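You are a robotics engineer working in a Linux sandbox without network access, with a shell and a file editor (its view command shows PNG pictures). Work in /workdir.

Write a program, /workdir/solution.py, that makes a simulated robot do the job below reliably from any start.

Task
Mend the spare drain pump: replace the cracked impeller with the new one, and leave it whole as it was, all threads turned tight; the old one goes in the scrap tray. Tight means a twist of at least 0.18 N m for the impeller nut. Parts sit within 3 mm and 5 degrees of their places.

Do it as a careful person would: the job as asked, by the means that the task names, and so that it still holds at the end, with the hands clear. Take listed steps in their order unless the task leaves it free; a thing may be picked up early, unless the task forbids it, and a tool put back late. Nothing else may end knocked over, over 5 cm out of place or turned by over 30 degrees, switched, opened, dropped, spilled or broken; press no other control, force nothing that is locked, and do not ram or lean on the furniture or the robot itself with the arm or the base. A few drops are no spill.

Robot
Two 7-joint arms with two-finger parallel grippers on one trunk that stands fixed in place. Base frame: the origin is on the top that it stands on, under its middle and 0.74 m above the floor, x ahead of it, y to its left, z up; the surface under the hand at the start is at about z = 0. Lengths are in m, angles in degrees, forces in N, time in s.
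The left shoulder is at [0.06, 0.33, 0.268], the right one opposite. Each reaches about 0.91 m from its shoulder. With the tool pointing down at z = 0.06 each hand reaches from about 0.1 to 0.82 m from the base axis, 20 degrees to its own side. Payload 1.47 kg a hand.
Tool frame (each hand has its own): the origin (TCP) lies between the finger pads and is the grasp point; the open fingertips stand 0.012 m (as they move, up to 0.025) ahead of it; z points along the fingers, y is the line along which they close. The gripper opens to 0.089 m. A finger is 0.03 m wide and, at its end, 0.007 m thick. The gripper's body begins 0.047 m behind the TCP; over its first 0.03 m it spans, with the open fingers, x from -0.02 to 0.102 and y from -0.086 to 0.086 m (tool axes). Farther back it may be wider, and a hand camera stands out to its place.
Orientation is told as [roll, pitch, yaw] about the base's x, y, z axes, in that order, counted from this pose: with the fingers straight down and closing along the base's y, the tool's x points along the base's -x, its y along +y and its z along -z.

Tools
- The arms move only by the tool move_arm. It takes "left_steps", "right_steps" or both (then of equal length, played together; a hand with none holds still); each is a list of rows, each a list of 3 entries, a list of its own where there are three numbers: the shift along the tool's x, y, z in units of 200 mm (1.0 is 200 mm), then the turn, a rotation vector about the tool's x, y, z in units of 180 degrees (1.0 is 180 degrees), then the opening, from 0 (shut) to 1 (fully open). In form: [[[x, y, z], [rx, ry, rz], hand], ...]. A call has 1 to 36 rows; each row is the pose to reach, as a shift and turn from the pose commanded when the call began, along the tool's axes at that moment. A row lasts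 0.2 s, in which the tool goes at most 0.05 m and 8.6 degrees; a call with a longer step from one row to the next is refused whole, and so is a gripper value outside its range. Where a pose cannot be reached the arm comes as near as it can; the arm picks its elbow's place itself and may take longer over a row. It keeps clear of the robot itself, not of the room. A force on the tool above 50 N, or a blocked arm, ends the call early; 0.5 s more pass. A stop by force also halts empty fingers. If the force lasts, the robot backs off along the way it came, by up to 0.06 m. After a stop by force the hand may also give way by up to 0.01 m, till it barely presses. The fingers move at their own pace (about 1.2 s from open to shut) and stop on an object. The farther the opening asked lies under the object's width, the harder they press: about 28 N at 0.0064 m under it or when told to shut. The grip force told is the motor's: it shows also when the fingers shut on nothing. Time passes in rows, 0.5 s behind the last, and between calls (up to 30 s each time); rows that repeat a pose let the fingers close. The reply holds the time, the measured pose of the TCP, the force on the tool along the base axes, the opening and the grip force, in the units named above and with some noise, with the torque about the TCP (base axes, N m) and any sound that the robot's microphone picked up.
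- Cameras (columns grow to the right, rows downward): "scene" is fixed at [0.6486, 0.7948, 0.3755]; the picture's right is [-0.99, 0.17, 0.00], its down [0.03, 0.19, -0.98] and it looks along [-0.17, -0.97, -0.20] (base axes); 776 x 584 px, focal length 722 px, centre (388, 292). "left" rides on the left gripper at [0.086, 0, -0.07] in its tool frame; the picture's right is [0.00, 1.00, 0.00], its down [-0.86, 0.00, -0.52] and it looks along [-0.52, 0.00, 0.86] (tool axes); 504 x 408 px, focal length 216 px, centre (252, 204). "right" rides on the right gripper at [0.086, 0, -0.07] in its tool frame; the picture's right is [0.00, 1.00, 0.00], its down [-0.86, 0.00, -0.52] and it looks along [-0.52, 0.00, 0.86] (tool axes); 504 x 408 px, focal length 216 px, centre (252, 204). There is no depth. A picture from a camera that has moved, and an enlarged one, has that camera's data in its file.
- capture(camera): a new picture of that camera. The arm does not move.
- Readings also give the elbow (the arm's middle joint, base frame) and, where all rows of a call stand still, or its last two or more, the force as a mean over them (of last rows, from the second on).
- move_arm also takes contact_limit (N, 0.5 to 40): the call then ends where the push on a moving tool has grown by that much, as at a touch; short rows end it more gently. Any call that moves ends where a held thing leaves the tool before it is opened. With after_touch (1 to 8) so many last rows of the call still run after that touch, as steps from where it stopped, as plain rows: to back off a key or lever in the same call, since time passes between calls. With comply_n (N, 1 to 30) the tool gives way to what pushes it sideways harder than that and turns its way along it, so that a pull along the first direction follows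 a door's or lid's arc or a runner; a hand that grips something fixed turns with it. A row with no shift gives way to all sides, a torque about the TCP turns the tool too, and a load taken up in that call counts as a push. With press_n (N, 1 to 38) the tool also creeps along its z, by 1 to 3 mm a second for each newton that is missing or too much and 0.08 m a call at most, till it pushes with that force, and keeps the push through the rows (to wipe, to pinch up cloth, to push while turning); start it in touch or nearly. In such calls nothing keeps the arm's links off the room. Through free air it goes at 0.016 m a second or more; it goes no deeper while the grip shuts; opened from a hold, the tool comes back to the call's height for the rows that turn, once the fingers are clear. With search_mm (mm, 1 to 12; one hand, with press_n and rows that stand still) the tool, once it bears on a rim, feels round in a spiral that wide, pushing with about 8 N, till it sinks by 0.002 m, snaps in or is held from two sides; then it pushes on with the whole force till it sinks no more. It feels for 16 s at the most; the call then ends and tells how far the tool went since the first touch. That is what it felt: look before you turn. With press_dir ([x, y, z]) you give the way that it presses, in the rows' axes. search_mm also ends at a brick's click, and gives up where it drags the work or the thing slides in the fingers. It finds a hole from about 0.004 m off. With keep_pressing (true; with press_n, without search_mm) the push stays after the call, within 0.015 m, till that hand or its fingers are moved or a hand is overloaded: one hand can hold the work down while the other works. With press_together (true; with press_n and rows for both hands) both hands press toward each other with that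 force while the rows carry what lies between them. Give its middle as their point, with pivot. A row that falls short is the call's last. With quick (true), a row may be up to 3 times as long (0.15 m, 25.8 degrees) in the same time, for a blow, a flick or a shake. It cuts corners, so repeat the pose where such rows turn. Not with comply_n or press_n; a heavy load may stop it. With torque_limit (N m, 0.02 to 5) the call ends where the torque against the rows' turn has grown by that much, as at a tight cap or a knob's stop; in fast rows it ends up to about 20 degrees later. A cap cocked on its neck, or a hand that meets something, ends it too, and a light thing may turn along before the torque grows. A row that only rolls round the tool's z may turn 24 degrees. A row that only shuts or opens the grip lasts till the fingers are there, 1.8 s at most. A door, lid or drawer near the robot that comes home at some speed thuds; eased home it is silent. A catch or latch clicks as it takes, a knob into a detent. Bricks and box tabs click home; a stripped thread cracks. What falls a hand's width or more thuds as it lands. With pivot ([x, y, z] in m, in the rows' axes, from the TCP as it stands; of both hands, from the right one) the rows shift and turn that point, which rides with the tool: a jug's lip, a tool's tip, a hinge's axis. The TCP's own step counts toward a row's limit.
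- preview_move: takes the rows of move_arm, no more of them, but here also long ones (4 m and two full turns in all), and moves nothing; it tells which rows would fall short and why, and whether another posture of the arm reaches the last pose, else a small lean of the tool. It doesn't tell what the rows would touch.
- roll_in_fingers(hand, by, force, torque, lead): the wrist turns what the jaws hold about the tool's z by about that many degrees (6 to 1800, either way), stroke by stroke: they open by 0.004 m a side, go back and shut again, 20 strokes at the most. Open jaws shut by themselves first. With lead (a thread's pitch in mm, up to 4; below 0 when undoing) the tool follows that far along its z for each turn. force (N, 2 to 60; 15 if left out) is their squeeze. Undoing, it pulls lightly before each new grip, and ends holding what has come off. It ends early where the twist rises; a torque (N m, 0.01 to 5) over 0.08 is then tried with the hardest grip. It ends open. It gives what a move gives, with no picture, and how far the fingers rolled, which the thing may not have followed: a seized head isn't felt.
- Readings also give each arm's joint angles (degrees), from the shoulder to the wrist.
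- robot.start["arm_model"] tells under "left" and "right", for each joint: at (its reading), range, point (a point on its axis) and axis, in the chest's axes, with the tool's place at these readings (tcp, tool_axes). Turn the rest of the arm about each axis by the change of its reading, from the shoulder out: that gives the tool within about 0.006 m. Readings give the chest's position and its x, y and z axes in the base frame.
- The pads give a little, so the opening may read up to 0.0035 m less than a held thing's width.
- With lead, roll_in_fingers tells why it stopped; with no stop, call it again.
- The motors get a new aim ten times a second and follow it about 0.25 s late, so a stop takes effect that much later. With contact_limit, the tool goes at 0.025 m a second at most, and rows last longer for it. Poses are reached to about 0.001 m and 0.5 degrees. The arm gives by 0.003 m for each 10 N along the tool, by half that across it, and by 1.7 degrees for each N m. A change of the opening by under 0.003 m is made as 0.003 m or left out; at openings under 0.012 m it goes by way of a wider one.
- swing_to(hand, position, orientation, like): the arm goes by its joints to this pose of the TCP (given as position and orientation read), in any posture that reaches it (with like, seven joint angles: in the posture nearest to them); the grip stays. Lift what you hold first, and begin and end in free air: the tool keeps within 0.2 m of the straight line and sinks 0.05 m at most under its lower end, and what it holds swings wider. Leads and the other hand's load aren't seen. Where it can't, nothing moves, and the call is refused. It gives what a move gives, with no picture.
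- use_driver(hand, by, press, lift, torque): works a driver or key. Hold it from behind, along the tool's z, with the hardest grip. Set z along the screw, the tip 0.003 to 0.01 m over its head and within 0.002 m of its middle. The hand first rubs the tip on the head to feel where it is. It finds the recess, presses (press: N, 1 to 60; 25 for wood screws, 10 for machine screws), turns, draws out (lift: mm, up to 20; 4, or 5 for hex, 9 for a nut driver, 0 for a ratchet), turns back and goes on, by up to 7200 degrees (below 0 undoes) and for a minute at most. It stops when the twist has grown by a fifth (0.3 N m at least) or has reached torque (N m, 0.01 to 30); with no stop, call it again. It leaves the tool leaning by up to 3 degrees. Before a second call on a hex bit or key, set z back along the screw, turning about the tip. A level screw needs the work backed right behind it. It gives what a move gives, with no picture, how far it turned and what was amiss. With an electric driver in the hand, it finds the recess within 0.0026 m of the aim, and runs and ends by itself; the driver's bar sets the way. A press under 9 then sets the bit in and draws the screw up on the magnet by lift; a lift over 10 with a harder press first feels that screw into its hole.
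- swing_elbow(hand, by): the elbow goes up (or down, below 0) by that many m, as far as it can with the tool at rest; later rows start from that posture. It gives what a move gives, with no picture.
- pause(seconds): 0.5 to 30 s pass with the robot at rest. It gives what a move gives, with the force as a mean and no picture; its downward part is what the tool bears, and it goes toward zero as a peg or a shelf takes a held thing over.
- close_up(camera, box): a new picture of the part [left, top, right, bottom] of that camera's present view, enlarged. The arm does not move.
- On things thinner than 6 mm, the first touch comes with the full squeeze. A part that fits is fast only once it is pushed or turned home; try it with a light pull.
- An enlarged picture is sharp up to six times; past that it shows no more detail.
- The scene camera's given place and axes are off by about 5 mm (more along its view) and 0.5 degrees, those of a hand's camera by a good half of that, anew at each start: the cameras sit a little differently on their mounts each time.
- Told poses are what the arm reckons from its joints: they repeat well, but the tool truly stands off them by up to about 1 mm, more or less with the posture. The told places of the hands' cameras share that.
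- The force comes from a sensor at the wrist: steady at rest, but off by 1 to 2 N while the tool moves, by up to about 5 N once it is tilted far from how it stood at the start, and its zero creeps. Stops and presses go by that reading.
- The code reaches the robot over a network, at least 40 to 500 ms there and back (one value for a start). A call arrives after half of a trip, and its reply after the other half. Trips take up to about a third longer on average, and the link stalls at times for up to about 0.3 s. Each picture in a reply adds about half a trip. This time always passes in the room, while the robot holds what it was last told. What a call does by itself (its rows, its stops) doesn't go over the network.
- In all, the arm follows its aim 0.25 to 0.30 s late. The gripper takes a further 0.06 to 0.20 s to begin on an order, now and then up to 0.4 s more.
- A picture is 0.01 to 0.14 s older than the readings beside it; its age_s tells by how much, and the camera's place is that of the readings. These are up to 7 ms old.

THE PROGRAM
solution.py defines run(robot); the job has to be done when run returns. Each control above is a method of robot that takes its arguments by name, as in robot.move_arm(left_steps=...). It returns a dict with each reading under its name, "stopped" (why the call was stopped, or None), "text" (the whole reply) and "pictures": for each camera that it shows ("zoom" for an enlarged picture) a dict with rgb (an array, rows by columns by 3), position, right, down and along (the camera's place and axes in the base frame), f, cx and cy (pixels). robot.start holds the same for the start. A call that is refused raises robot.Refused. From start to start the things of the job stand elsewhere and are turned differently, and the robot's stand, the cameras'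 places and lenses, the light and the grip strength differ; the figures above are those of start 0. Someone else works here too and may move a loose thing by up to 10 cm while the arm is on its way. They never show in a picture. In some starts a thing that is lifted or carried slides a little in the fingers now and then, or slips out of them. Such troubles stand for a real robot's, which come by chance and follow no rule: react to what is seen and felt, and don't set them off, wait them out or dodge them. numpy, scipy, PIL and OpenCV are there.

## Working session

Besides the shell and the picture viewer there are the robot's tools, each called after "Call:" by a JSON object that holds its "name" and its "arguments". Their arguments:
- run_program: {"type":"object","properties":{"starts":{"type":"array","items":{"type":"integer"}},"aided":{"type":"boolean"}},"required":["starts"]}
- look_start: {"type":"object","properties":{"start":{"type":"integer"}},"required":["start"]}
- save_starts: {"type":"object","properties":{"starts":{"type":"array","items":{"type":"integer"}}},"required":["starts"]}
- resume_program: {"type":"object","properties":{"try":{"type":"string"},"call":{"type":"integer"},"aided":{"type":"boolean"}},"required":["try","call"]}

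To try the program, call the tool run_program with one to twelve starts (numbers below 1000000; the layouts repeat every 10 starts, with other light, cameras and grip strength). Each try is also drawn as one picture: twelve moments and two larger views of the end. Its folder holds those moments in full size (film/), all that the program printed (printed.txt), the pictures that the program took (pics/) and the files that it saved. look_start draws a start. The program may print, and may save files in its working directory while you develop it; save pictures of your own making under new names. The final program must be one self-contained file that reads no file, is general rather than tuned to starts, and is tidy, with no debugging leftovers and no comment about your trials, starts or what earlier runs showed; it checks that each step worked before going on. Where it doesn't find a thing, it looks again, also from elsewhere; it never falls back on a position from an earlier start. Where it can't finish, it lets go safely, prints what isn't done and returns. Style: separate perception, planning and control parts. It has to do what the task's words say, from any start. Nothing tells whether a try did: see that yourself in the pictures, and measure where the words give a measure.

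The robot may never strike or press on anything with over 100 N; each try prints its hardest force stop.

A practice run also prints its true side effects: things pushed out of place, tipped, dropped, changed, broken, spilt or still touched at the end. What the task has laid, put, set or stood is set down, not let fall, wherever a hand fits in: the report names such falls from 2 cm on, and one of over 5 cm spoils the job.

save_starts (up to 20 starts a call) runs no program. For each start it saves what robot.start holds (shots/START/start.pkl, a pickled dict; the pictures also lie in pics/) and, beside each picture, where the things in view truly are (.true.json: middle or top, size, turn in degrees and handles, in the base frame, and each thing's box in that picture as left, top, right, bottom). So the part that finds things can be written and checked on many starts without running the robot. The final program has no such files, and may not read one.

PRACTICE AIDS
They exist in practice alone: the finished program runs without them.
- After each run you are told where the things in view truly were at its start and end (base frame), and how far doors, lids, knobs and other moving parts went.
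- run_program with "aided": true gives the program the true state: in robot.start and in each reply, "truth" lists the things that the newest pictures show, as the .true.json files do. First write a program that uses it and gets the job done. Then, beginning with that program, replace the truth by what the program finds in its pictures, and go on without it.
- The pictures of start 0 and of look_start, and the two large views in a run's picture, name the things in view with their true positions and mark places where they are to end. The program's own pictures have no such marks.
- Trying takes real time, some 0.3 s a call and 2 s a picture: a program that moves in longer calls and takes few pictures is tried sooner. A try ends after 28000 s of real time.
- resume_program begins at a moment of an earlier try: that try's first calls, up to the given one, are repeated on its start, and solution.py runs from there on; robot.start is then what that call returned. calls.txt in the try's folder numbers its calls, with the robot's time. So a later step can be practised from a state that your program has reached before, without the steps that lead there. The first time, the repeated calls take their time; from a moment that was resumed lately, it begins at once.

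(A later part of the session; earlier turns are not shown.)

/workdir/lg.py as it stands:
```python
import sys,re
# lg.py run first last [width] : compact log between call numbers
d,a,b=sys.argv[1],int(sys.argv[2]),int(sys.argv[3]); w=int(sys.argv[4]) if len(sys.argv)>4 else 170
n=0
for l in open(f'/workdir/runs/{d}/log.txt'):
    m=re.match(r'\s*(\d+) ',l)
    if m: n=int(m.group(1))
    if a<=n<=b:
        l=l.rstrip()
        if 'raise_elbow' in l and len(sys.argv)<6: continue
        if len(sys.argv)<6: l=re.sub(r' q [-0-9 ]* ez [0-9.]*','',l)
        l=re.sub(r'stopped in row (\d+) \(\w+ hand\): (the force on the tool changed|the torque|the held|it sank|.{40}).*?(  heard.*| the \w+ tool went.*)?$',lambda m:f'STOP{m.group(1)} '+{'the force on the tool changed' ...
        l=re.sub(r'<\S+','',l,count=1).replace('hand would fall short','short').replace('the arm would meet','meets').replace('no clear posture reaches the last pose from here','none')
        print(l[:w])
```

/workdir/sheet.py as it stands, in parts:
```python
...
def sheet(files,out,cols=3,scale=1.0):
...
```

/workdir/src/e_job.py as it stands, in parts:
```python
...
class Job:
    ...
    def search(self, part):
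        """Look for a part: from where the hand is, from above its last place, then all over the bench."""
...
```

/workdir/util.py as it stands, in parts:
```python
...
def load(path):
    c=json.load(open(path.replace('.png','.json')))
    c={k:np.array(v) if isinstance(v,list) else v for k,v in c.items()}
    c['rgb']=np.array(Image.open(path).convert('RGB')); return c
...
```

Call:
{"name": "run_program", "arguments": {"starts": [22,24,25,26,27,28,29,30,31,32,33,34], "aided": true}}

```text
start 22: the program ran to its end; ended at 489 s after 260 calls; force stops 0; side effects: none; picture: runs/023_start22/film.png
truly, at the start (base frame, m): new impeller middle [0.001, -0.127, 0.012], turned -135.0 degrees; pump strainer middle [0.13, 0.08, 0.168], turned -90.0 degrees; scrap tray inside top [0.176, -0.158, 0.004], turned -114.0 degrees; drain pump leaflet middle [0.452, -0.015, 0.133], turned -86.0 degrees
truly, at the end (base frame, m): new impeller middle [0.13, 0.08, 0.137], turned 90.0 degrees; impeller nut middle [0.13, 0.08, 0.157], turned 33.0 degrees; pump strainer middle [0.13, 0.08, 0.168], turned -90.0 degrees; cracked impeller middle [0.177, -0.158, 0.016], turned -61.0 degrees; scrap tray inside top [0.176, -0.158, 0.004], turned -114.0 degrees
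withdraw 260 The pump is mended.

start 24: the program ran to its end; ended at 503 s after 225 calls; force stops 0; side effects: none; picture: runs/023_start24/film.png
truly, at the start (base frame, m): new impeller middle [0.003, -0.203, 0.012], turned 77.0 degrees; inlet plate middle [0.126, 0.03, 0.155], turned -90.0 degrees; pump strainer middle [0.13, 0.03, 0.168], turned -90.0 degrees; scrap tray inside top [0.205, -0.215, 0.004], turned -105.0 degrees; drain pump leaflet middle [0.433, -0.209, 0.133], turned -85.0 degrees
truly, at the end (base frame, m): new impeller middle [0.13, 0.03, 0.137], turned -90.0 degrees; inlet plate middle [0.126, 0.03, 0.155], turned -91.0 degrees; pump strainer middle [0.13, 0.03, 0.168], turned -90.0 degrees; cracked impeller middle [0.205, -0.216, 0.016], turned -88.0 degrees; scrap tray inside top [0.205, -0.215, 0.004], turned -105.0 degrees
withdraw 225 The pump is mended.

start 25: the program ran to its end; ended at 495 s after 245 calls; force stops 0; side effects: none; picture: runs/023_start25/film.png
truly, at the start (base frame, m): new impeller middle [0.0, -0.17, 0.012], turned 152.0 degrees; pump strainer middle [0.13, 0.08, 0.168], turned -90.0 degrees; scrap tray inside top [0.192, -0.151, 0.004], turned -102.0 degrees; drain pump leaflet middle [0.424, -0.006, 0.133], turned -83.0 degrees
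truly, at the end (base frame, m): new impeller middle [0.13, 0.081, 0.137], turned -88.0 degrees; impeller nut middle [0.13, 0.08, 0.157], turned 34.0 degrees; pump strainer middle [0.13, 0.08, 0.168], turned -90.0 degrees; cracked impeller middle [0.193, -0.152, 0.016], turned -59.0 degrees; scrap tray inside top [0.192, -0.151, 0.004], turned -102.0 degrees; drain pump leaflet middle [0.424, -0.006, 0.133], turned -83.0 degrees
withdraw 245 The pump is mended.

start 26: the program ran to its end; ended at 417 s after 228 calls; force stops 0; side effects: none; picture: runs/023_start26/film.png
truly, at the start (base frame, m): new impeller middle [0.012, -0.179, 0.012], turned 174.0 degrees; pump strainer middle [0.13, 0.08, 0.168], turned -90.0 degrees; scrap tray inside top [0.178, -0.15, 0.004], turned -123.0 degrees; drain pump leaflet middle [0.436, -0.176, 0.133], turned -99.0 degrees
truly, at the end (base frame, m): new impeller middle [0.13, 0.08, 0.137], turned 86.0 degrees; impeller nut middle [0.13, 0.08, 0.157], turned 62.0 degrees; pump strainer middle [0.13, 0.08, 0.168], turned -90.0 degrees; cracked impeller middle [0.178, -0.151, 0.016], turned -61.0 degrees; scrap tray inside top [0.178, -0.15, 0.004], turned -123.0 degrees
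withdraw 228 The pump is mended.

start 27: the program ran to its end; ended at 314 s after 163 calls; force stops 0; side effects: none; picture: runs/023_start27/film.png
truly, at the start (base frame, m): new impeller middle [0.071, -0.195, 0.012], turned -12.0 degrees; inlet plate middle [0.126, 0.08, 0.155], turned -90.0 degrees; pump strainer middle [0.13, 0.08, 0.168], turned -90.0 degrees; scrap tray inside top [0.205, -0.183, 0.004], turned -87.0 degrees; drain pump leaflet middle [0.438, -0.146, 0.133], turned -80.0 degrees; scrap tray middle [0.205, -0.183, 0.014], turned -87.0 degrees
truly, at the end (base frame, m): new impeller middle [0.13, 0.08, 0.137], turned 90.0 degrees; inlet plate middle [0.417, 0.325, 0.013], turned 25.0 degrees; impeller nut middle [0.247, 0.118, 0.008], turned 2.0 degrees; pump strainer middle [0.34, 0.179, 0.024], turned -41.0 degrees; cracked impeller middle [0.205, -0.184, 0.016], turned -59.0 degrees; scrap tray inside top [0.205, -0.183, 0.004], turned -87.0 degrees
plate_off 72 Trouble: the inlet plate slipped from the fingers.
nut_off 122 Trouble: the impeller nut slipped from the fingers.
fit_nut 161 Trouble: no fitting pose is in reach.
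withdraw 163 Not done: tighten the nut; put back the inlet plate; put back the strainer.

start 28: the program ran to its end; ended at 420 s after 225 calls; force stops 0; side effects: none; picture: runs/023_start28/film.png
truly, at the start (base frame, m): new impeller middle [0.08, -0.2, 0.012], turned -50.0 degrees; pump strainer middle [0.13, 0.03, 0.168], turned -90.0 degrees; scrap tray inside top [0.257, -0.187, 0.004], turned -121.0 degrees; drain pump leaflet middle [0.476, -0.176, 0.133], turned -93.0 degrees
truly, at the end (base frame, m): new impeller middle [0.13, 0.03, 0.137], turned 90.0 degrees; inlet plate middle [0.125, 0.029, 0.155], turned -90.0 degrees; pump strainer middle [0.13, 0.03, 0.168], turned -91.0 degrees; cracked impeller middle [0.257, -0.187, 0.016], turned -81.0 degrees; scrap tray inside top [0.257, -0.187, 0.004], turned -121.0 degrees
withdraw 225 The pump is mended.

start 29: the program ran to its end; ended at 445 s after 246 calls; force stops 0; side effects: none; picture: runs/023_start29/film.png
truly, at the start (base frame, m): new impeller middle [0.002, -0.141, 0.012], turned 121.0 degrees; pump strainer middle [0.13, 0.08, 0.168], turned -90.0 degrees; scrap tray inside top [0.16, -0.189, 0.004], turned -97.0 degrees; drain pump leaflet middle [0.409, -0.08, 0.133], turned -98.0 degrees
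truly, at the end (base frame, m): new impeller middle [0.13, 0.08, 0.137], turned -90.0 degrees; pump strainer middle [0.13, 0.08, 0.168], turned -90.0 degrees; cracked impeller middle [0.161, -0.19, 0.016], turned 26.0 degrees; scrap tray inside top [0.16, -0.189, 0.004], turned -97.0 degrees; drain pump leaflet middle [0.409, -0.08, 0.133], turned -98.0 degrees
withdraw 246 The pump is mended.

start 30: the program ran to its end; ended at 479 s after 223 calls; force stops 0; side effects: none; picture: runs/023_start30/film.png
truly, at the start (base frame, m): new impeller middle [0.531, 0.046, 0.012], turned -113.0 degrees; inlet plate middle [0.424, -0.13, 0.155], turned 90.0 degrees; pump strainer middle [0.42, -0.13, 0.168], turned 90.0 degrees; scrap tray inside top [0.374, 0.104, 0.004], turned 99.0 degrees; drain pump leaflet middle [0.177, 0.009, 0.133], turned 90.0 degrees; scrap tray middle [0.374, 0.104, 0.014], turned 99.0 degrees
truly, at the end (base frame, m): new impeller middle [0.42, -0.13, 0.137], turned -88.0 degrees; inlet plate middle [0.425, -0.131, 0.155], turned 90.0 degrees; pump strainer middle [0.42, -0.13, 0.168], turned 90.0 degrees; cracked impeller middle [0.373, 0.104, 0.016], turned 115.0 degrees; scrap tray inside top [0.374, 0.104, 0.004], turned 99.0 degrees; drain pump leaflet middle [0.177, 0.009, 0.133], turned 90.0 degrees; small green t-shirt middle [0.374, 0.634, 0.002], its own corners (two of the hem, then the upper outer ends) [[0.624, 0.497, 0.002], [0.584, 0.828, 0.002], [0.229, 0.871, 0.003], [0.291, 0.37, 0.003]], the middle of its top edge [0.173, 0.609, 0.002], 100% lying open
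withdraw 223 The pump is mended.

start 31: the program ran to its end; ended at 426 s after 243 calls; force stops 0; side effects: none; picture: runs/023_start31/film.png
truly, at the start (base frame, m): new impeller middle [0.05, -0.121, 0.012], turned -70.0 degrees; pump strainer middle [0.13, 0.08, 0.168], turned -90.0 degrees; scrap tray inside top [0.23, -0.119, 0.004], turned -82.0 degrees; drain pump leaflet middle [0.452, -0.12, 0.133], turned -97.0 degrees; scrap tray middle [0.23, -0.119, 0.014], turned -82.0 degrees
truly, at the end (base frame, m): new impeller middle [0.13, 0.08, 0.137], turned -89.0 degrees; impeller nut middle [0.13, 0.08, 0.157], turned 34.0 degrees; pump strainer middle [0.13, 0.08, 0.168], turned -90.0 degrees; cracked impeller middle [0.23, -0.119, 0.016], turned -54.0 degrees; scrap tray inside top [0.23, -0.119, 0.004], turned -82.0 degrees; scrap tray middle [0.23, -0.119, 0.014], turned -82.0 degrees
withdraw 243 The pump is mended.

start 32: the program ran to its end; ended at 475 s after 253 calls; force stops 0; side effects: none; picture: runs/023_start32/film.png
truly, at the start (base frame, m): new impeller middle [0.001, -0.127, 0.012], turned -135.0 degrees; pump strainer middle [0.13, 0.08, 0.168], turned -90.0 degrees; scrap tray inside top [0.176, -0.158, 0.004], turned -114.0 degrees; drain pump leaflet middle [0.452, -0.015, 0.133], turned -86.0 degrees
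truly, at the end (base frame, m): new impeller middle [0.13, 0.08, 0.137], turned -90.0 degrees; impeller nut middle [0.13, 0.08, 0.157], turned 34.0 degrees; pump strainer middle [0.13, 0.08, 0.168], turned -90.0 degrees; cracked impeller middle [0.175, -0.158, 0.016], turned -62.0 degrees; scrap tray inside top [0.176, -0.158, 0.004], turned -114.0 degrees
fit_impeller 138 Trouble: the fingers missed the new impeller.
withdraw 253 The pump is mended.

start 33: the program ran to its end; ended at 444 s after 252 calls; force stops 0; side effects: none; picture: runs/023_start33/film.png
truly, at the start (base frame, m): new impeller middle [0.046, -0.228, 0.012], turned 91.0 degrees; pump strainer middle [0.13, 0.08, 0.168], turned -90.0 degrees; scrap tray inside top [0.201, -0.1, 0.004], turned -89.0 degrees; drain pump leaflet middle [0.438, -0.05, 0.133], turned -101.0 degrees; scrap tray middle [0.201, -0.1, 0.014], turned -89.0 degrees
truly, at the end (base frame, m): new impeller middle [0.13, 0.08, 0.137], turned -90.0 degrees; inlet plate middle [0.126, 0.08, 0.155], turned -91.0 degrees; pump strainer middle [0.13, 0.08, 0.168], turned -90.0 degrees; cracked impeller middle [0.201, -0.101, 0.016], turned -57.0 degrees; scrap tray inside top [0.201, -0.1, 0.004], turned -89.0 degrees; scrap tray middle [0.201, -0.1, 0.014], turned -89.0 degrees
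withdraw 252 The pump is mended.

start 34: the program ran to its end; ended at 446 s after 237 calls; force stops 0; side effects: none; picture: runs/023_start34/film.png
truly, at the start (base frame, m): new impeller middle [0.003, -0.203, 0.012], turned 77.0 degrees; pump strainer middle [0.13, 0.03, 0.168], turned -90.0 degrees; scrap tray inside top [0.205, -0.215, 0.004], turned -105.0 degrees; drain pump leaflet middle [0.433, -0.209, 0.133], turned -85.0 degrees
truly, at the end (base frame, m): pump strainer middle [0.13, 0.03, 0.168], turned -90.0 degrees; cracked impeller middle [0.206, -0.216, 0.016], turned -87.0 degrees; scrap tray inside top [0.205, -0.215, 0.004], turned -105.0 degrees
fit_strainer 214 Trouble: the strainer slipped from the fingers.
withdraw 237 The pump is mended.
```

```bash
cd /workdir; python3 lg.py 023_start27 68 78 150; python3 lg.py 023_start27 113 126 150;  python3 lg.py 023_start27 156 163 200 | head -12; echo; python3 lg.py 023_start32 130 142 150; echo; python3 lg.py 023_start34 207 218 150
```

```text
 68 100.2 l lift 5 p 0.1302 0.0801 0.1905 o 0.1 0.1 65.6 F 0.0 0.0 -0.7 Tz 0.01 w 0.0435 |
 69 101.3 l lift 1 p 0.1296 0.0804 0.2142 o 0.0 0.2 65.6 F -0.1 -0.1 -0.3 Tz 0.01 w 0.0435 |
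      truth inlet plate [0.126, 0.08, 0.155] -89.0 tilt 0 [0.142, 0.167]
 72 105.7 l check_grip 2 p 0.1302 0.0803 0.2536 o -0.3 0.0 65.6 F -0.4 -0.1 0.1 Tz 0.0 w 0.0887 |
Trouble: the inlet plate slipped from the fingers.
      truth inlet plate [0.126, 0.08, 0.155] -89.0 tilt 0 [0.142, 0.167]
 75 108.4 l travel 5 p 0.1305 0.0794 0.2346 o -0.3 -0.1 65.6 F 0.1 0.0 0.1 Tz 0.02 w 0.0887 |
      truth inlet plate [0.126, 0.08, 0.155] -89.0 tilt 0 [0.142, 0.167]
 77 110.7 l grip 3 p 0.1299 0.0801 0.1984 o 0.1 -0.3 65.6 F 0.0 0.0 0.3 Tz 0.01 w 0.0661 |
 78 112.8 l grip 6 contact=5 p 0.1301 0.0797 0.1741 o 0.3 0.2 66.1 F -0.1 0.0 0.1 Tz 0.0 w 0.0661 |
113 220.0 l is_nut_held_down 12 p 0.1303 0.0805 0.1826 o 0.0 0.3 -134.2 F 1.0 6.1 -3.9 Tz -0.01 w 0.0252 |
114 225.7 l regrip 14 p 0.1303 0.08 0.1832 o 0.2 -0.1 -14.4 F 1.1 2.1 0.4 Tz -0.01 w 0.0252 |
115 229.0 l is_nut_held_down 12 p 0.1297 0.0796 0.1853 o 0.1 0.0 -134.1 F -0.2 0.6 -0.4 Tz 0.0 w 0.0252 |
116 230.8 l undo_nut 5 contact=5 p 0.1303 0.0792 0.1914 o 0.0 0.0 -134.3 F 0.2 -0.1 -0.4 Tz 0.01 w 0.0252 |
117 232.5 l lift 4 p 0.1297 0.0801 0.2077 o 0.1 0.0 -134.3 F 0.1 -0.1 -0.4 Tz 0.0 w 0.0252 |
118 233.5 l lift 1 p 0.1303 0.0805 0.2317 o 0.1 0.0 -134.4 F 0.2 -0.1 -0.3 Tz 0.0 w 0.0252 |
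      truth impeller nut [0.131, 0.081, 0.21] 33.0 tilt 0 [0.203, 0.218]
      hold [0.0008 0.0001 0.0292] -282.6 change [0.0008 0.0001 0.0011] 3.0
121 238.4 l travel 16 p 0.3094 0.1372 0.231 o 0.4 -0.3 -166.1 F 0.2 -0.2 0.3 Tz 0.0 w 0.0 | STOP8 LEFT
122 240.9 l check_grip 2 p 0.3096 0.1378 0.2719 o 0.2 0.2 -166.0 F 0.4 -0.5 0.4 Tz 0.0 w 0.0887 |
Trouble: the impeller nut slipped from the fingers.
      truth impeller nut [0.247, 0.118, 0.008] 2.0 tilt 0 [0.0, 0.015]
=== scrap_impeller call 123 t 240.9
125 245.8 l travel 16 p 0.1299 0.0795 0.2256 o -0.1 -0.1 105.7 F 0.2 -0.1 0.2 Tz 0.0 w 0.0887 |
      truth cracked impeller [0.13, 0.08, 0.137] -90.0 tilt 0 [0.125, 0.149]
157 298.7 l bring 1 p 0.1293 0.08 0.2078 o 0.0 -0.1 33.2 F -0.1 -0.1 0.0 Tz 0.01 w 0.0261 |
158 305.7 l lower 31 contact=4 p 0.1301 0.0801 0.1657 o 0.0 -0.1 33.3 F -0.1 0.0 0.6 Tz 0.02 w 0.0261 | STOP31 touch
159 307.4 l fit 4 press_n=8 p 0.1302 0.08 0.1657 o 0.1 -0.1 33.3 F -0.5 2.8 6.9 Tz 0.01 w 0.0261 |
160 308.4 l relax 1 p 0.13 0.0803 0.1657 o -0.1 -0.1 33.3 F 1.7 -0.7 2.5 Tz 0.02 w 0.0261 |
161 310.5 l release 3 p 0.1299 0.0807 0.2247 o -0.2 -0.1 33.3 F 0.1 -0.4 -0.1 Tz 0.0 w 0.0481 |
      truth new impeller [0.13, 0.08, 0.137] 90.0 tilt 0 [0.125, 0.149]
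=== fit_nut call 162 t 310.5
Trouble: no fitting pose is in reach.
Trouble: no fitting pose is in reach.
Trouble: no fitting pose is in reach.
Trouble: no fitting pose is in reach.
Trouble: no fitting pose is in reach.

130 230.8 l release 3 p 0.1758 -0.1568 0.1045 o 0.1 0.0 133.4 F -0.5 -0.4 -0.7 Tz 0.01 w 0.0483 |
      truth cracked impeller [0.175, -0.158, 0.016] -62.0 tilt 0 [0.004, 0.028]
=== fit_impeller call 131 t 230.8
133 234.1 l travel 8 p 0.0097 -0.1341 0.1016 o 0.0 -12.1 142.5 F -0.7 -0.3 -0.4 Tz -0.01 w 0.0883 |
      truth new impeller [0.001, -0.127, 0.012] -135.0 tilt 0 [0.0, 0.024]
135 236.6 l grip 3 p 0.0043 -0.1297 0.0669 o 0.1 -12.1 142.5 F -0.5 -0.2 -0.6 Tz 0.0 w 0.0483 |
136 238.5 l grip 6 contact=5 p 0.0009 -0.1265 0.0428 o 0.1 -12.0 142.5 F -0.2 -0.3 -0.1 Tz 0.0 w 0.0483 |
137 240.0 l grip 1 p 0.0009 -0.1262 0.0423 o 0.1 -12.1 142.5 F -0.3 -0.1 -0.3 Tz 0.01 w 0.0 |
138 242.1 l grip 3 p 0.0101 -0.1343 0.1026 o 0.1 -12.0 142.4 F -0.6 0.1 -0.9 Tz 0.01 w 0.0481 |
Trouble: the fingers missed the new impeller.
140 244.1 l travel 2 p 0.01 -0.1336 0.1021 o -0.1 -12.0 142.9 F -0.4 -0.1 -0.7 Tz 0.01 w 0.0888 |
      truth new impeller [-0.032, -0.221, 0.012] -134.0 tilt 0 [0.0, 0.024]

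207 404.9 l travel 26 p 0.3404 0.1209 0.1176 o 0.0 -0.2 142.9 F 0.4 -1.0 -0.4 Tz -0.03 w 0.0888 |
      truth strainer [0.34, 0.12, 0.024] -50.0 tilt 0 [0.0, 0.048]
209 407.0 l grip 3 p 0.3406 0.1201 0.0819 o 0.0 0.0 143.3 F 0.5 -0.7 0.2 Tz -0.03 w 0.0615 |
210 408.8 l grip 6 contact=5 p 0.3399 0.1198 0.0577 o 0.0 0.0 143.3 F 0.8 -0.8 -0.2 Tz -0.03 w 0.0615 |
211 410.5 l grip 1 p 0.3399 0.1198 0.0579 o 0.0 0.0 143.0 F 0.3 -0.6 0.1 Tz -0.05 w 0.0389 |
212 412.0 l lift 4 p 0.3407 0.1203 0.0744 o 0.0 0.1 143.1 F 0.5 -1.0 -0.4 Tz -0.03 w 0.0384 |
213 412.6 l lift 1 p 0.3394 0.12 0.0803 o 0.0 0.1 143.1 F 0.4 -1.2 -0.9 Tz -0.03 w 0.0 | STOP1 LEFT
214 414.9 l check_grip 2 p 0.3398 0.1202 0.1205 o 0.0 0.2 143.1 F 0.5 -1.3 0.3 Tz -0.02 w 0.0884 |
Trouble: the strainer slipped from the fingers.
      truth strainer [0.338, 0.121, 0.024] -49.0 tilt 0 [0.0, 0.048]
217 417.0 l travel 5 p 0.3383 0.121 0.1181 o 0.0 0.0 143.1 F 0.8 -0.9 -0.3 Tz -0.02 w 0.0884 |
      truth strainer [0.338, 0.121, 0.024] -49.0 tilt 0 [0.0, 0.048]
```

```bash
cd /workdir && for d in runs/022_* runs/023_*; do echo -n "$(basename $d): "; python3 - $d <<'EOF'
import sys,re
out=[]
for l in open(sys.argv[1]+'/log.txt'):
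    if l.startswith('==='): step=l.split()[1]
    m=re.search(r'change \[(.*)\] (\S+)',l)
    if m:
        v=[float(x) for x in m.group(1).split()]
        if abs(v[0])>0.002 or abs(v[1])>0.002 or abs(v[2])>0.0018 or (abs(float(m.group(2)))>2 and 'nut' not in step): out.append(f"{step}:{v[0]*1e3:.0f},{v[1]*1e3:.0f},{v[2]*1e3:.0f},{float(m.group(2)):.0f}")
    if 'tighten_nut' in l: tz=re.search(r'Tz (\S+)',l).group(1)
    if 'snap' in l: out.append('snap@'+re.search(r'press_n=(\d+)|$',l).group(0)[-2:])
    if ' wiggle' in l[:25]: out.append('wig')
    if ' feel_round' in l[:30]: out.append('feel')
print(' '.join(out),'Tz',tz if 'tz' in dir() else None)
EOF
done
```

```text
022_start10: wig snap@22 Tz 0.41
022_start11: fit_impeller:-0,0,0,3 Tz 0.33
023_start22: wig feel feel snap@22 Tz 0.33
023_start24: plate_off:-1,-1,-0,-3 fit_plate:-1,-0,0,-4 fit_strainer:1,-1,7,1 snap@38 Tz 0.41
023_start25: plate_off:0,-0,0,-2 wig feel feel snap@22 Tz 0.29
023_start26: wig snap@22 Tz 0.35
023_start27: strainer_off:-0,-0,5,2 Tz None
023_start28: wig snap@22 Tz 0.29
023_start29: snap@30 Tz 0.28
023_start30: wig feel feel fit_nut:-0,-0,3,-0 fit_plate:-1,-0,-0,4 snap@30 Tz 0.32
023_start31: snap@30 Tz 0.29
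023_start32: plate_off:-1,1,0,-5 snap@30 Tz 0.36
023_start33: snap@30 Tz 0.33
023_start34: wig fit_plate:1,-0,0,-4 snap@30 Tz 0.26
```

```bash
cd /workdir && cat > data.py <<'EOF'
import pickle, glob, json, os, numpy as np
from PIL import Image
def runs(): return sorted(d for d in glob.glob('/workdir/runs/*') if os.path.exists(d+'/views.pkl') and os.path.getsize(d+'/views.pkl')>3000)
def views(run, want=None):
    """views of a run with rgb; want: filter on asked tuple"""
    run = run if run.startswith('/') else '/workdir/runs/'+run
    V=pickle.load(open(run+'/views.pkl','rb'))
    files=sorted(f for f in glob.glob(run+'/pics/*.png') if not os.path.basename(f).startswith('000'))
    assert len(files)==len(V),(run,len(files),len(V))
    out=[]
    for v,f in zip(V,files):
        v['file']=f; v['run']=os.path.basename(run)
        if want is None or any(want(a) for a in v['asked']):
            v['rgb']=np.array(Image.open(f).convert('RGB')); out.append(v)
    return out
EOF
python3 - <<'EOF'
import data, sheet
print(len(data.runs()))
for r in data.runs():
    try: V=data.views(r, lambda a: False)
    except AssertionError as e: print(e)
V=data.views('023_start28')
print({k:(v if k not in('rgb','truth') else 0) for k,v in V[10].items()})
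for i,v in enumerate(V): print(i,v['n'],v['rgb'].shape[:2],round(v['f']),[a[:2] for a in v['asked']], end=' | ')
sheet.sheet([v['file'] for v in V[8:]],'pics/s1.png',7,0.5)
EOF
```

```text
28
{'position': array([ 0.0841, -0.0429,  0.3836]), 'right': array([-0.8453,  0.5343,  0.0019]), 'down': array([0.4584, 0.7232, 0.5166]), 'along': array([ 0.2746,  0.4375, -0.8562]), 'f': 498.3, 'cx': 252.0, 'cy': 288.1, 'age_s': 0.093, 'truth': 0, 'n': 24, 'side': 'left', 'frame': (array([0.1302, 0.0302, 0.3127]), array([[-5.35826795e-01, -8.44326640e-01, -1.47362948e-03],
       [-8.44327926e-01,  5.35825979e-01,  9.35193704e-04],
       [ 1.08420217e-19,  1.74532837e-03, -9.99998477e-01]])), 'opening': 0.0887, 'asked': [('sight', 'strainer')], 'file': '/workdir/runs/023_start28/pics/029_zoom.png', 'run': '023_start28', 'rgb': 0}
0 1 (408, 504) 216 [('survey',), ('tray',)] | 1 3 (408, 504) 216 [('survey',)] | 2 5 (408, 504) 216 [('survey',)] | 3 7 (408, 504) 216 [('survey',)] | 4 8 (408, 504) 216 [('survey',)] | 5 10 (408, 504) 216 [('survey',)] | 6 12 (408, 504) 216 [('survey',)] | 7 14 (408, 504) 216 [('survey',)] | 8 18 (408, 504) 500 [('sight', 'strainer')] | 9 21 (408, 504) 424 [('sight', 'strainer')] | 10 24 (408, 504) 498 [('sight', 'strainer')] | 11 28 (408, 504) 426 [('sight', 'strainer')] | 12 31 (408, 504) 390 [('measure', 'strainer')] | 13 37 (408, 504) 282 [('in_hand', 'strainer')] | 14 40 (408, 504) 282 [('in_hand', 'strainer')] | 15 47 (408, 504) 450 [('sight', 'inlet plate')] | 16 50 (408, 504) 377 [('sight', 'inlet plate')] | 17 53 (408, 504) 454 [('sight', 'inlet plate')] | 18 57 (408, 504) 377 [('sight', 'inlet plate')] | 19 60 (408, 504) 439 [('measure', 'inlet plate')] | 20 66 (408, 504) 308 [('in_hand', 'inlet plate')] | 21 69 (408, 504) 310 [('in_hand', 'inlet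 plate')] | 22 75 (408, 504) 1159 [('measure', 'impeller nut')] | 23 102 (408, 504) 809 [('in_hand', 'impeller nut')] | 24 105 (408, 504) 807 [('in_hand', 'impeller nut')] | 25 112 (408, 504) 596 [('measure', 'cracked impeller')] | 26 118 (408, 504) 426 [('in_hand', 'cracked impeller')] | 27 121 (408, 504) 216 [('tray',)] | 28 124 (408, 504) 429 [('in_hand', 'cracked impeller')] | 29 128 (408, 504) 216 [('locate', 'cracked impeller')] | 30 131 (408, 504) 595 [('measure', 'new impeller')] | 31 137 (408, 504) 426 [('in_hand', 'new impeller')] | 32 141 (408, 504) 426 [('in_hand', 'new impeller')] | 33 150 (408, 504) 595 [('measure', 'new impeller')] | 34 153 (408, 504) 1159 [('measure', 'impeller nut')] | 35 159 (408, 504) 807 [('in_hand', 'impeller nut')] | 36 163 (408, 504) 807 [('in_hand', 'impeller nut')] | 37 186 (408, 504) 1147 [('measure', 'impeller nut')] | 38 189 (408, 504) 438 [('measure', 'inlet plate')] | 39 195 (408, 504) 310 [('in_hand', 'inlet plate')] | 40 198 (408, 504) 306 [('in_hand', 'inlet plate')] | 41 204 (408, 504) 438 [('measure', 'inlet plate')] | 42 207 (408, 504) 390 [('measure', 'strainer')] | 43 213 (408, 504) 281 [('in_hand', 'strainer')] | 44 216 (408, 504) 281 [('in_hand', 'strainer')] | 45 224 (408, 504) 382 [('measure', 'strainer')] | 
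```

View /workdir/pics/s1.png

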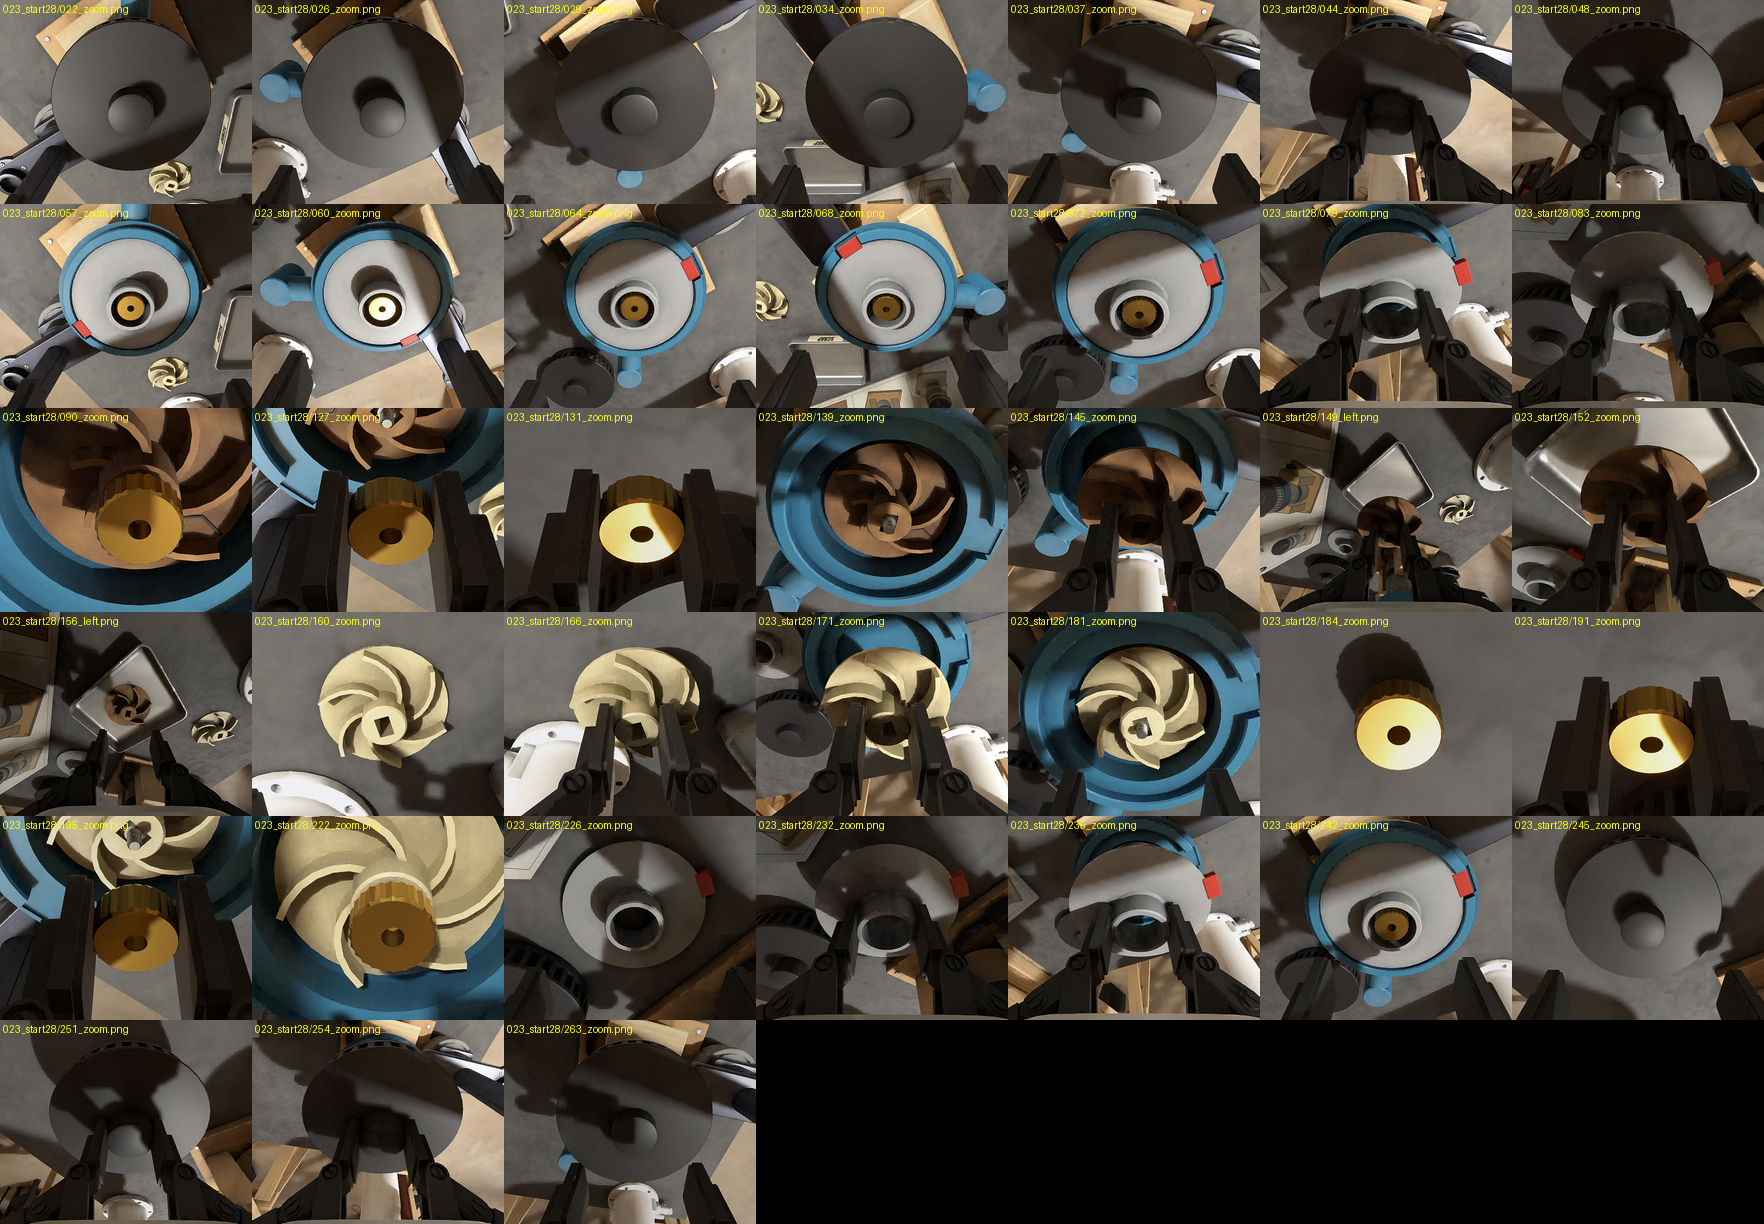

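```bash
cd /workdir && python3 - <<'EOF'
import data, sheet
V=data.views('023_start29')[:8]; W=data.views('023_start30')[:8]
sheet.sheet([v['file'] for v in V+W],'pics/s1.png',4,0.85)
EOF
```

```text
(no output)
```

View /workdir/pics/s1.png

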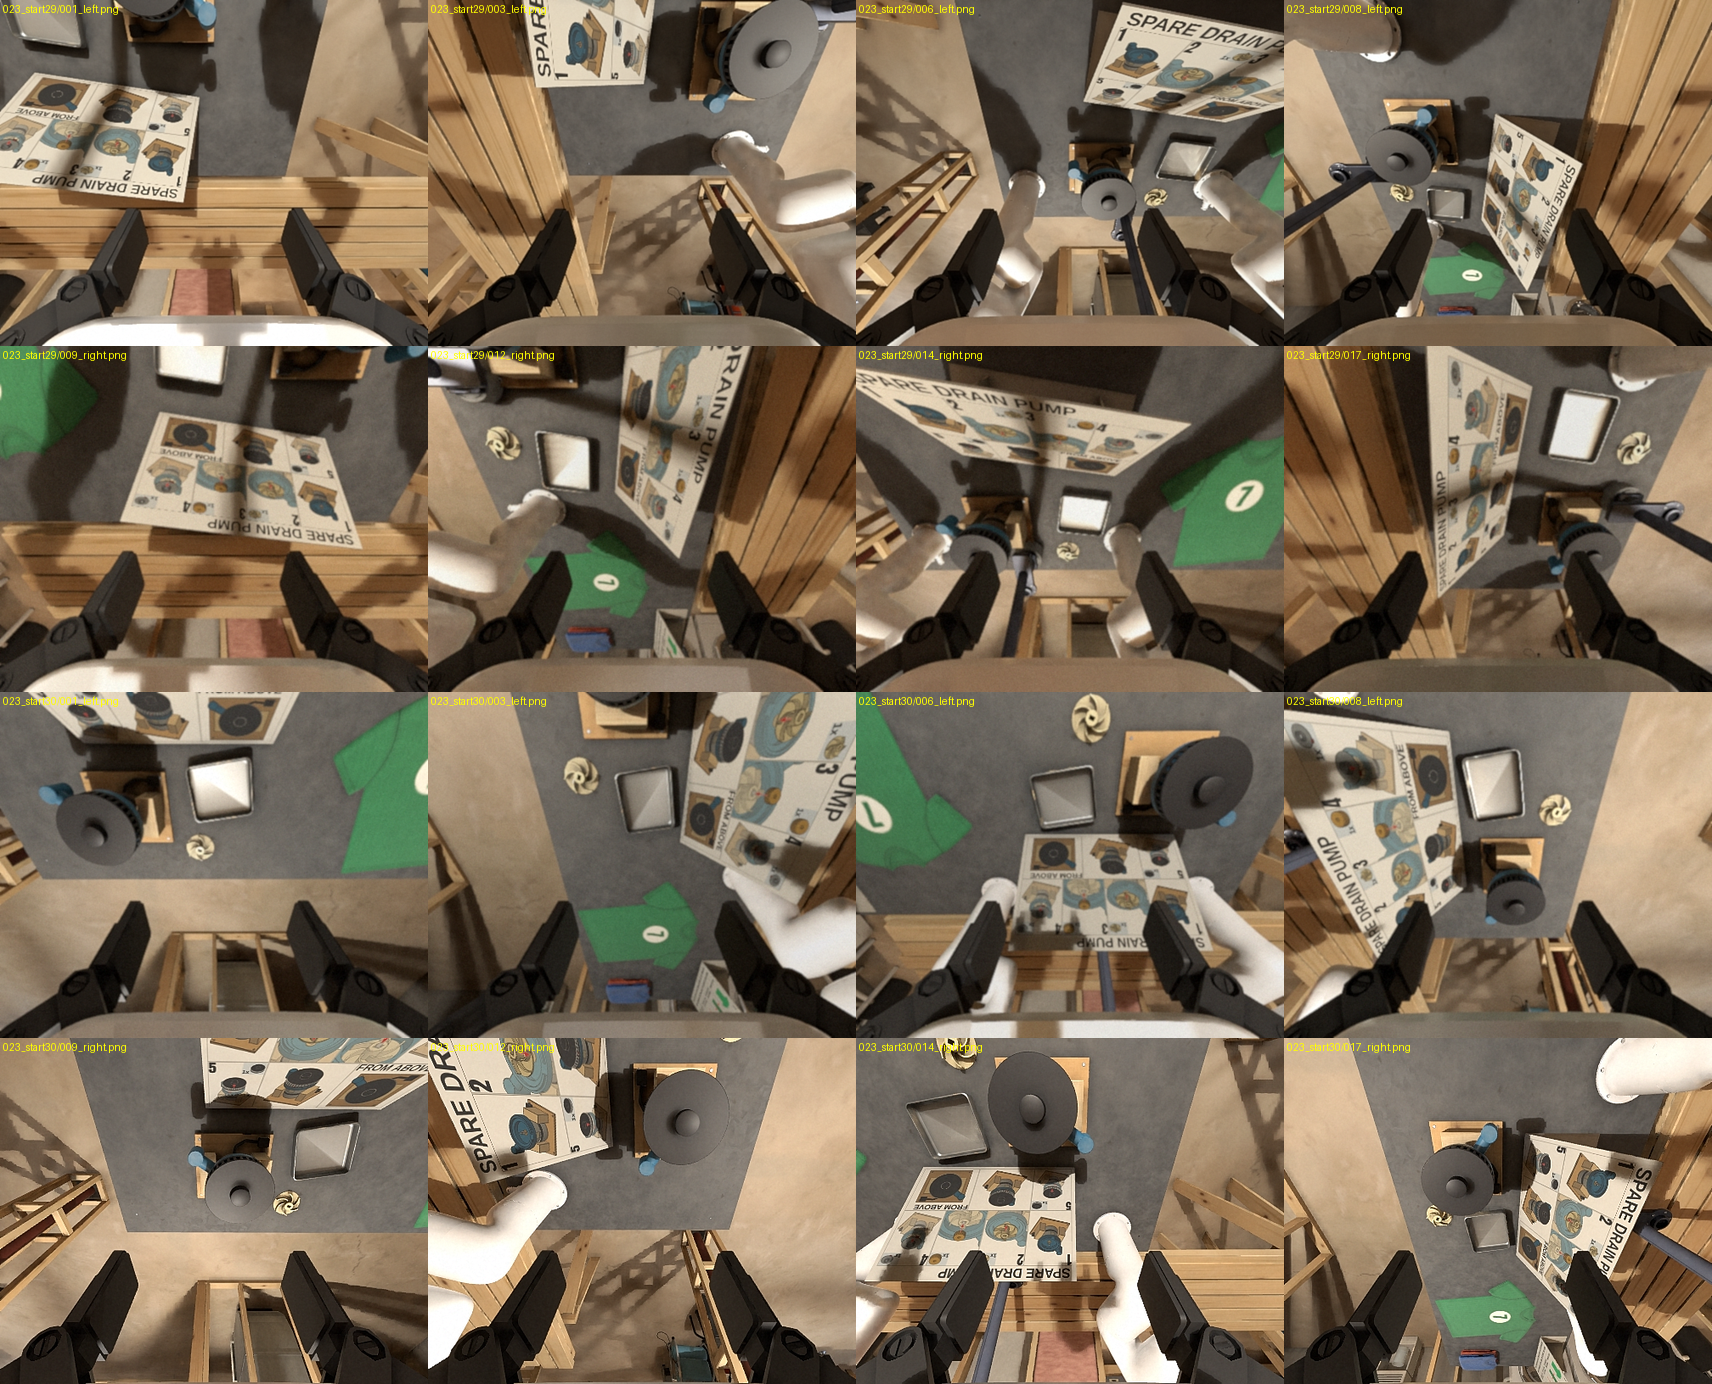

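```bash
cd /workdir && python3 - <<'EOF'
import data, sheet
V=data.views('023_start28'); W=data.views('022_start11')
f=[V[i]['file'] for i in (30,32,19,38,35,42)]+[v['file'] for v in W if any(a[0] in('locate','measure') and a[1]=='strainer' for a in v['asked'])][1:3]+[V[25]['file']]
sheet.sheet(f,'pics/s1.png',3,1.0)
EOF
```

```text
(no output)
```

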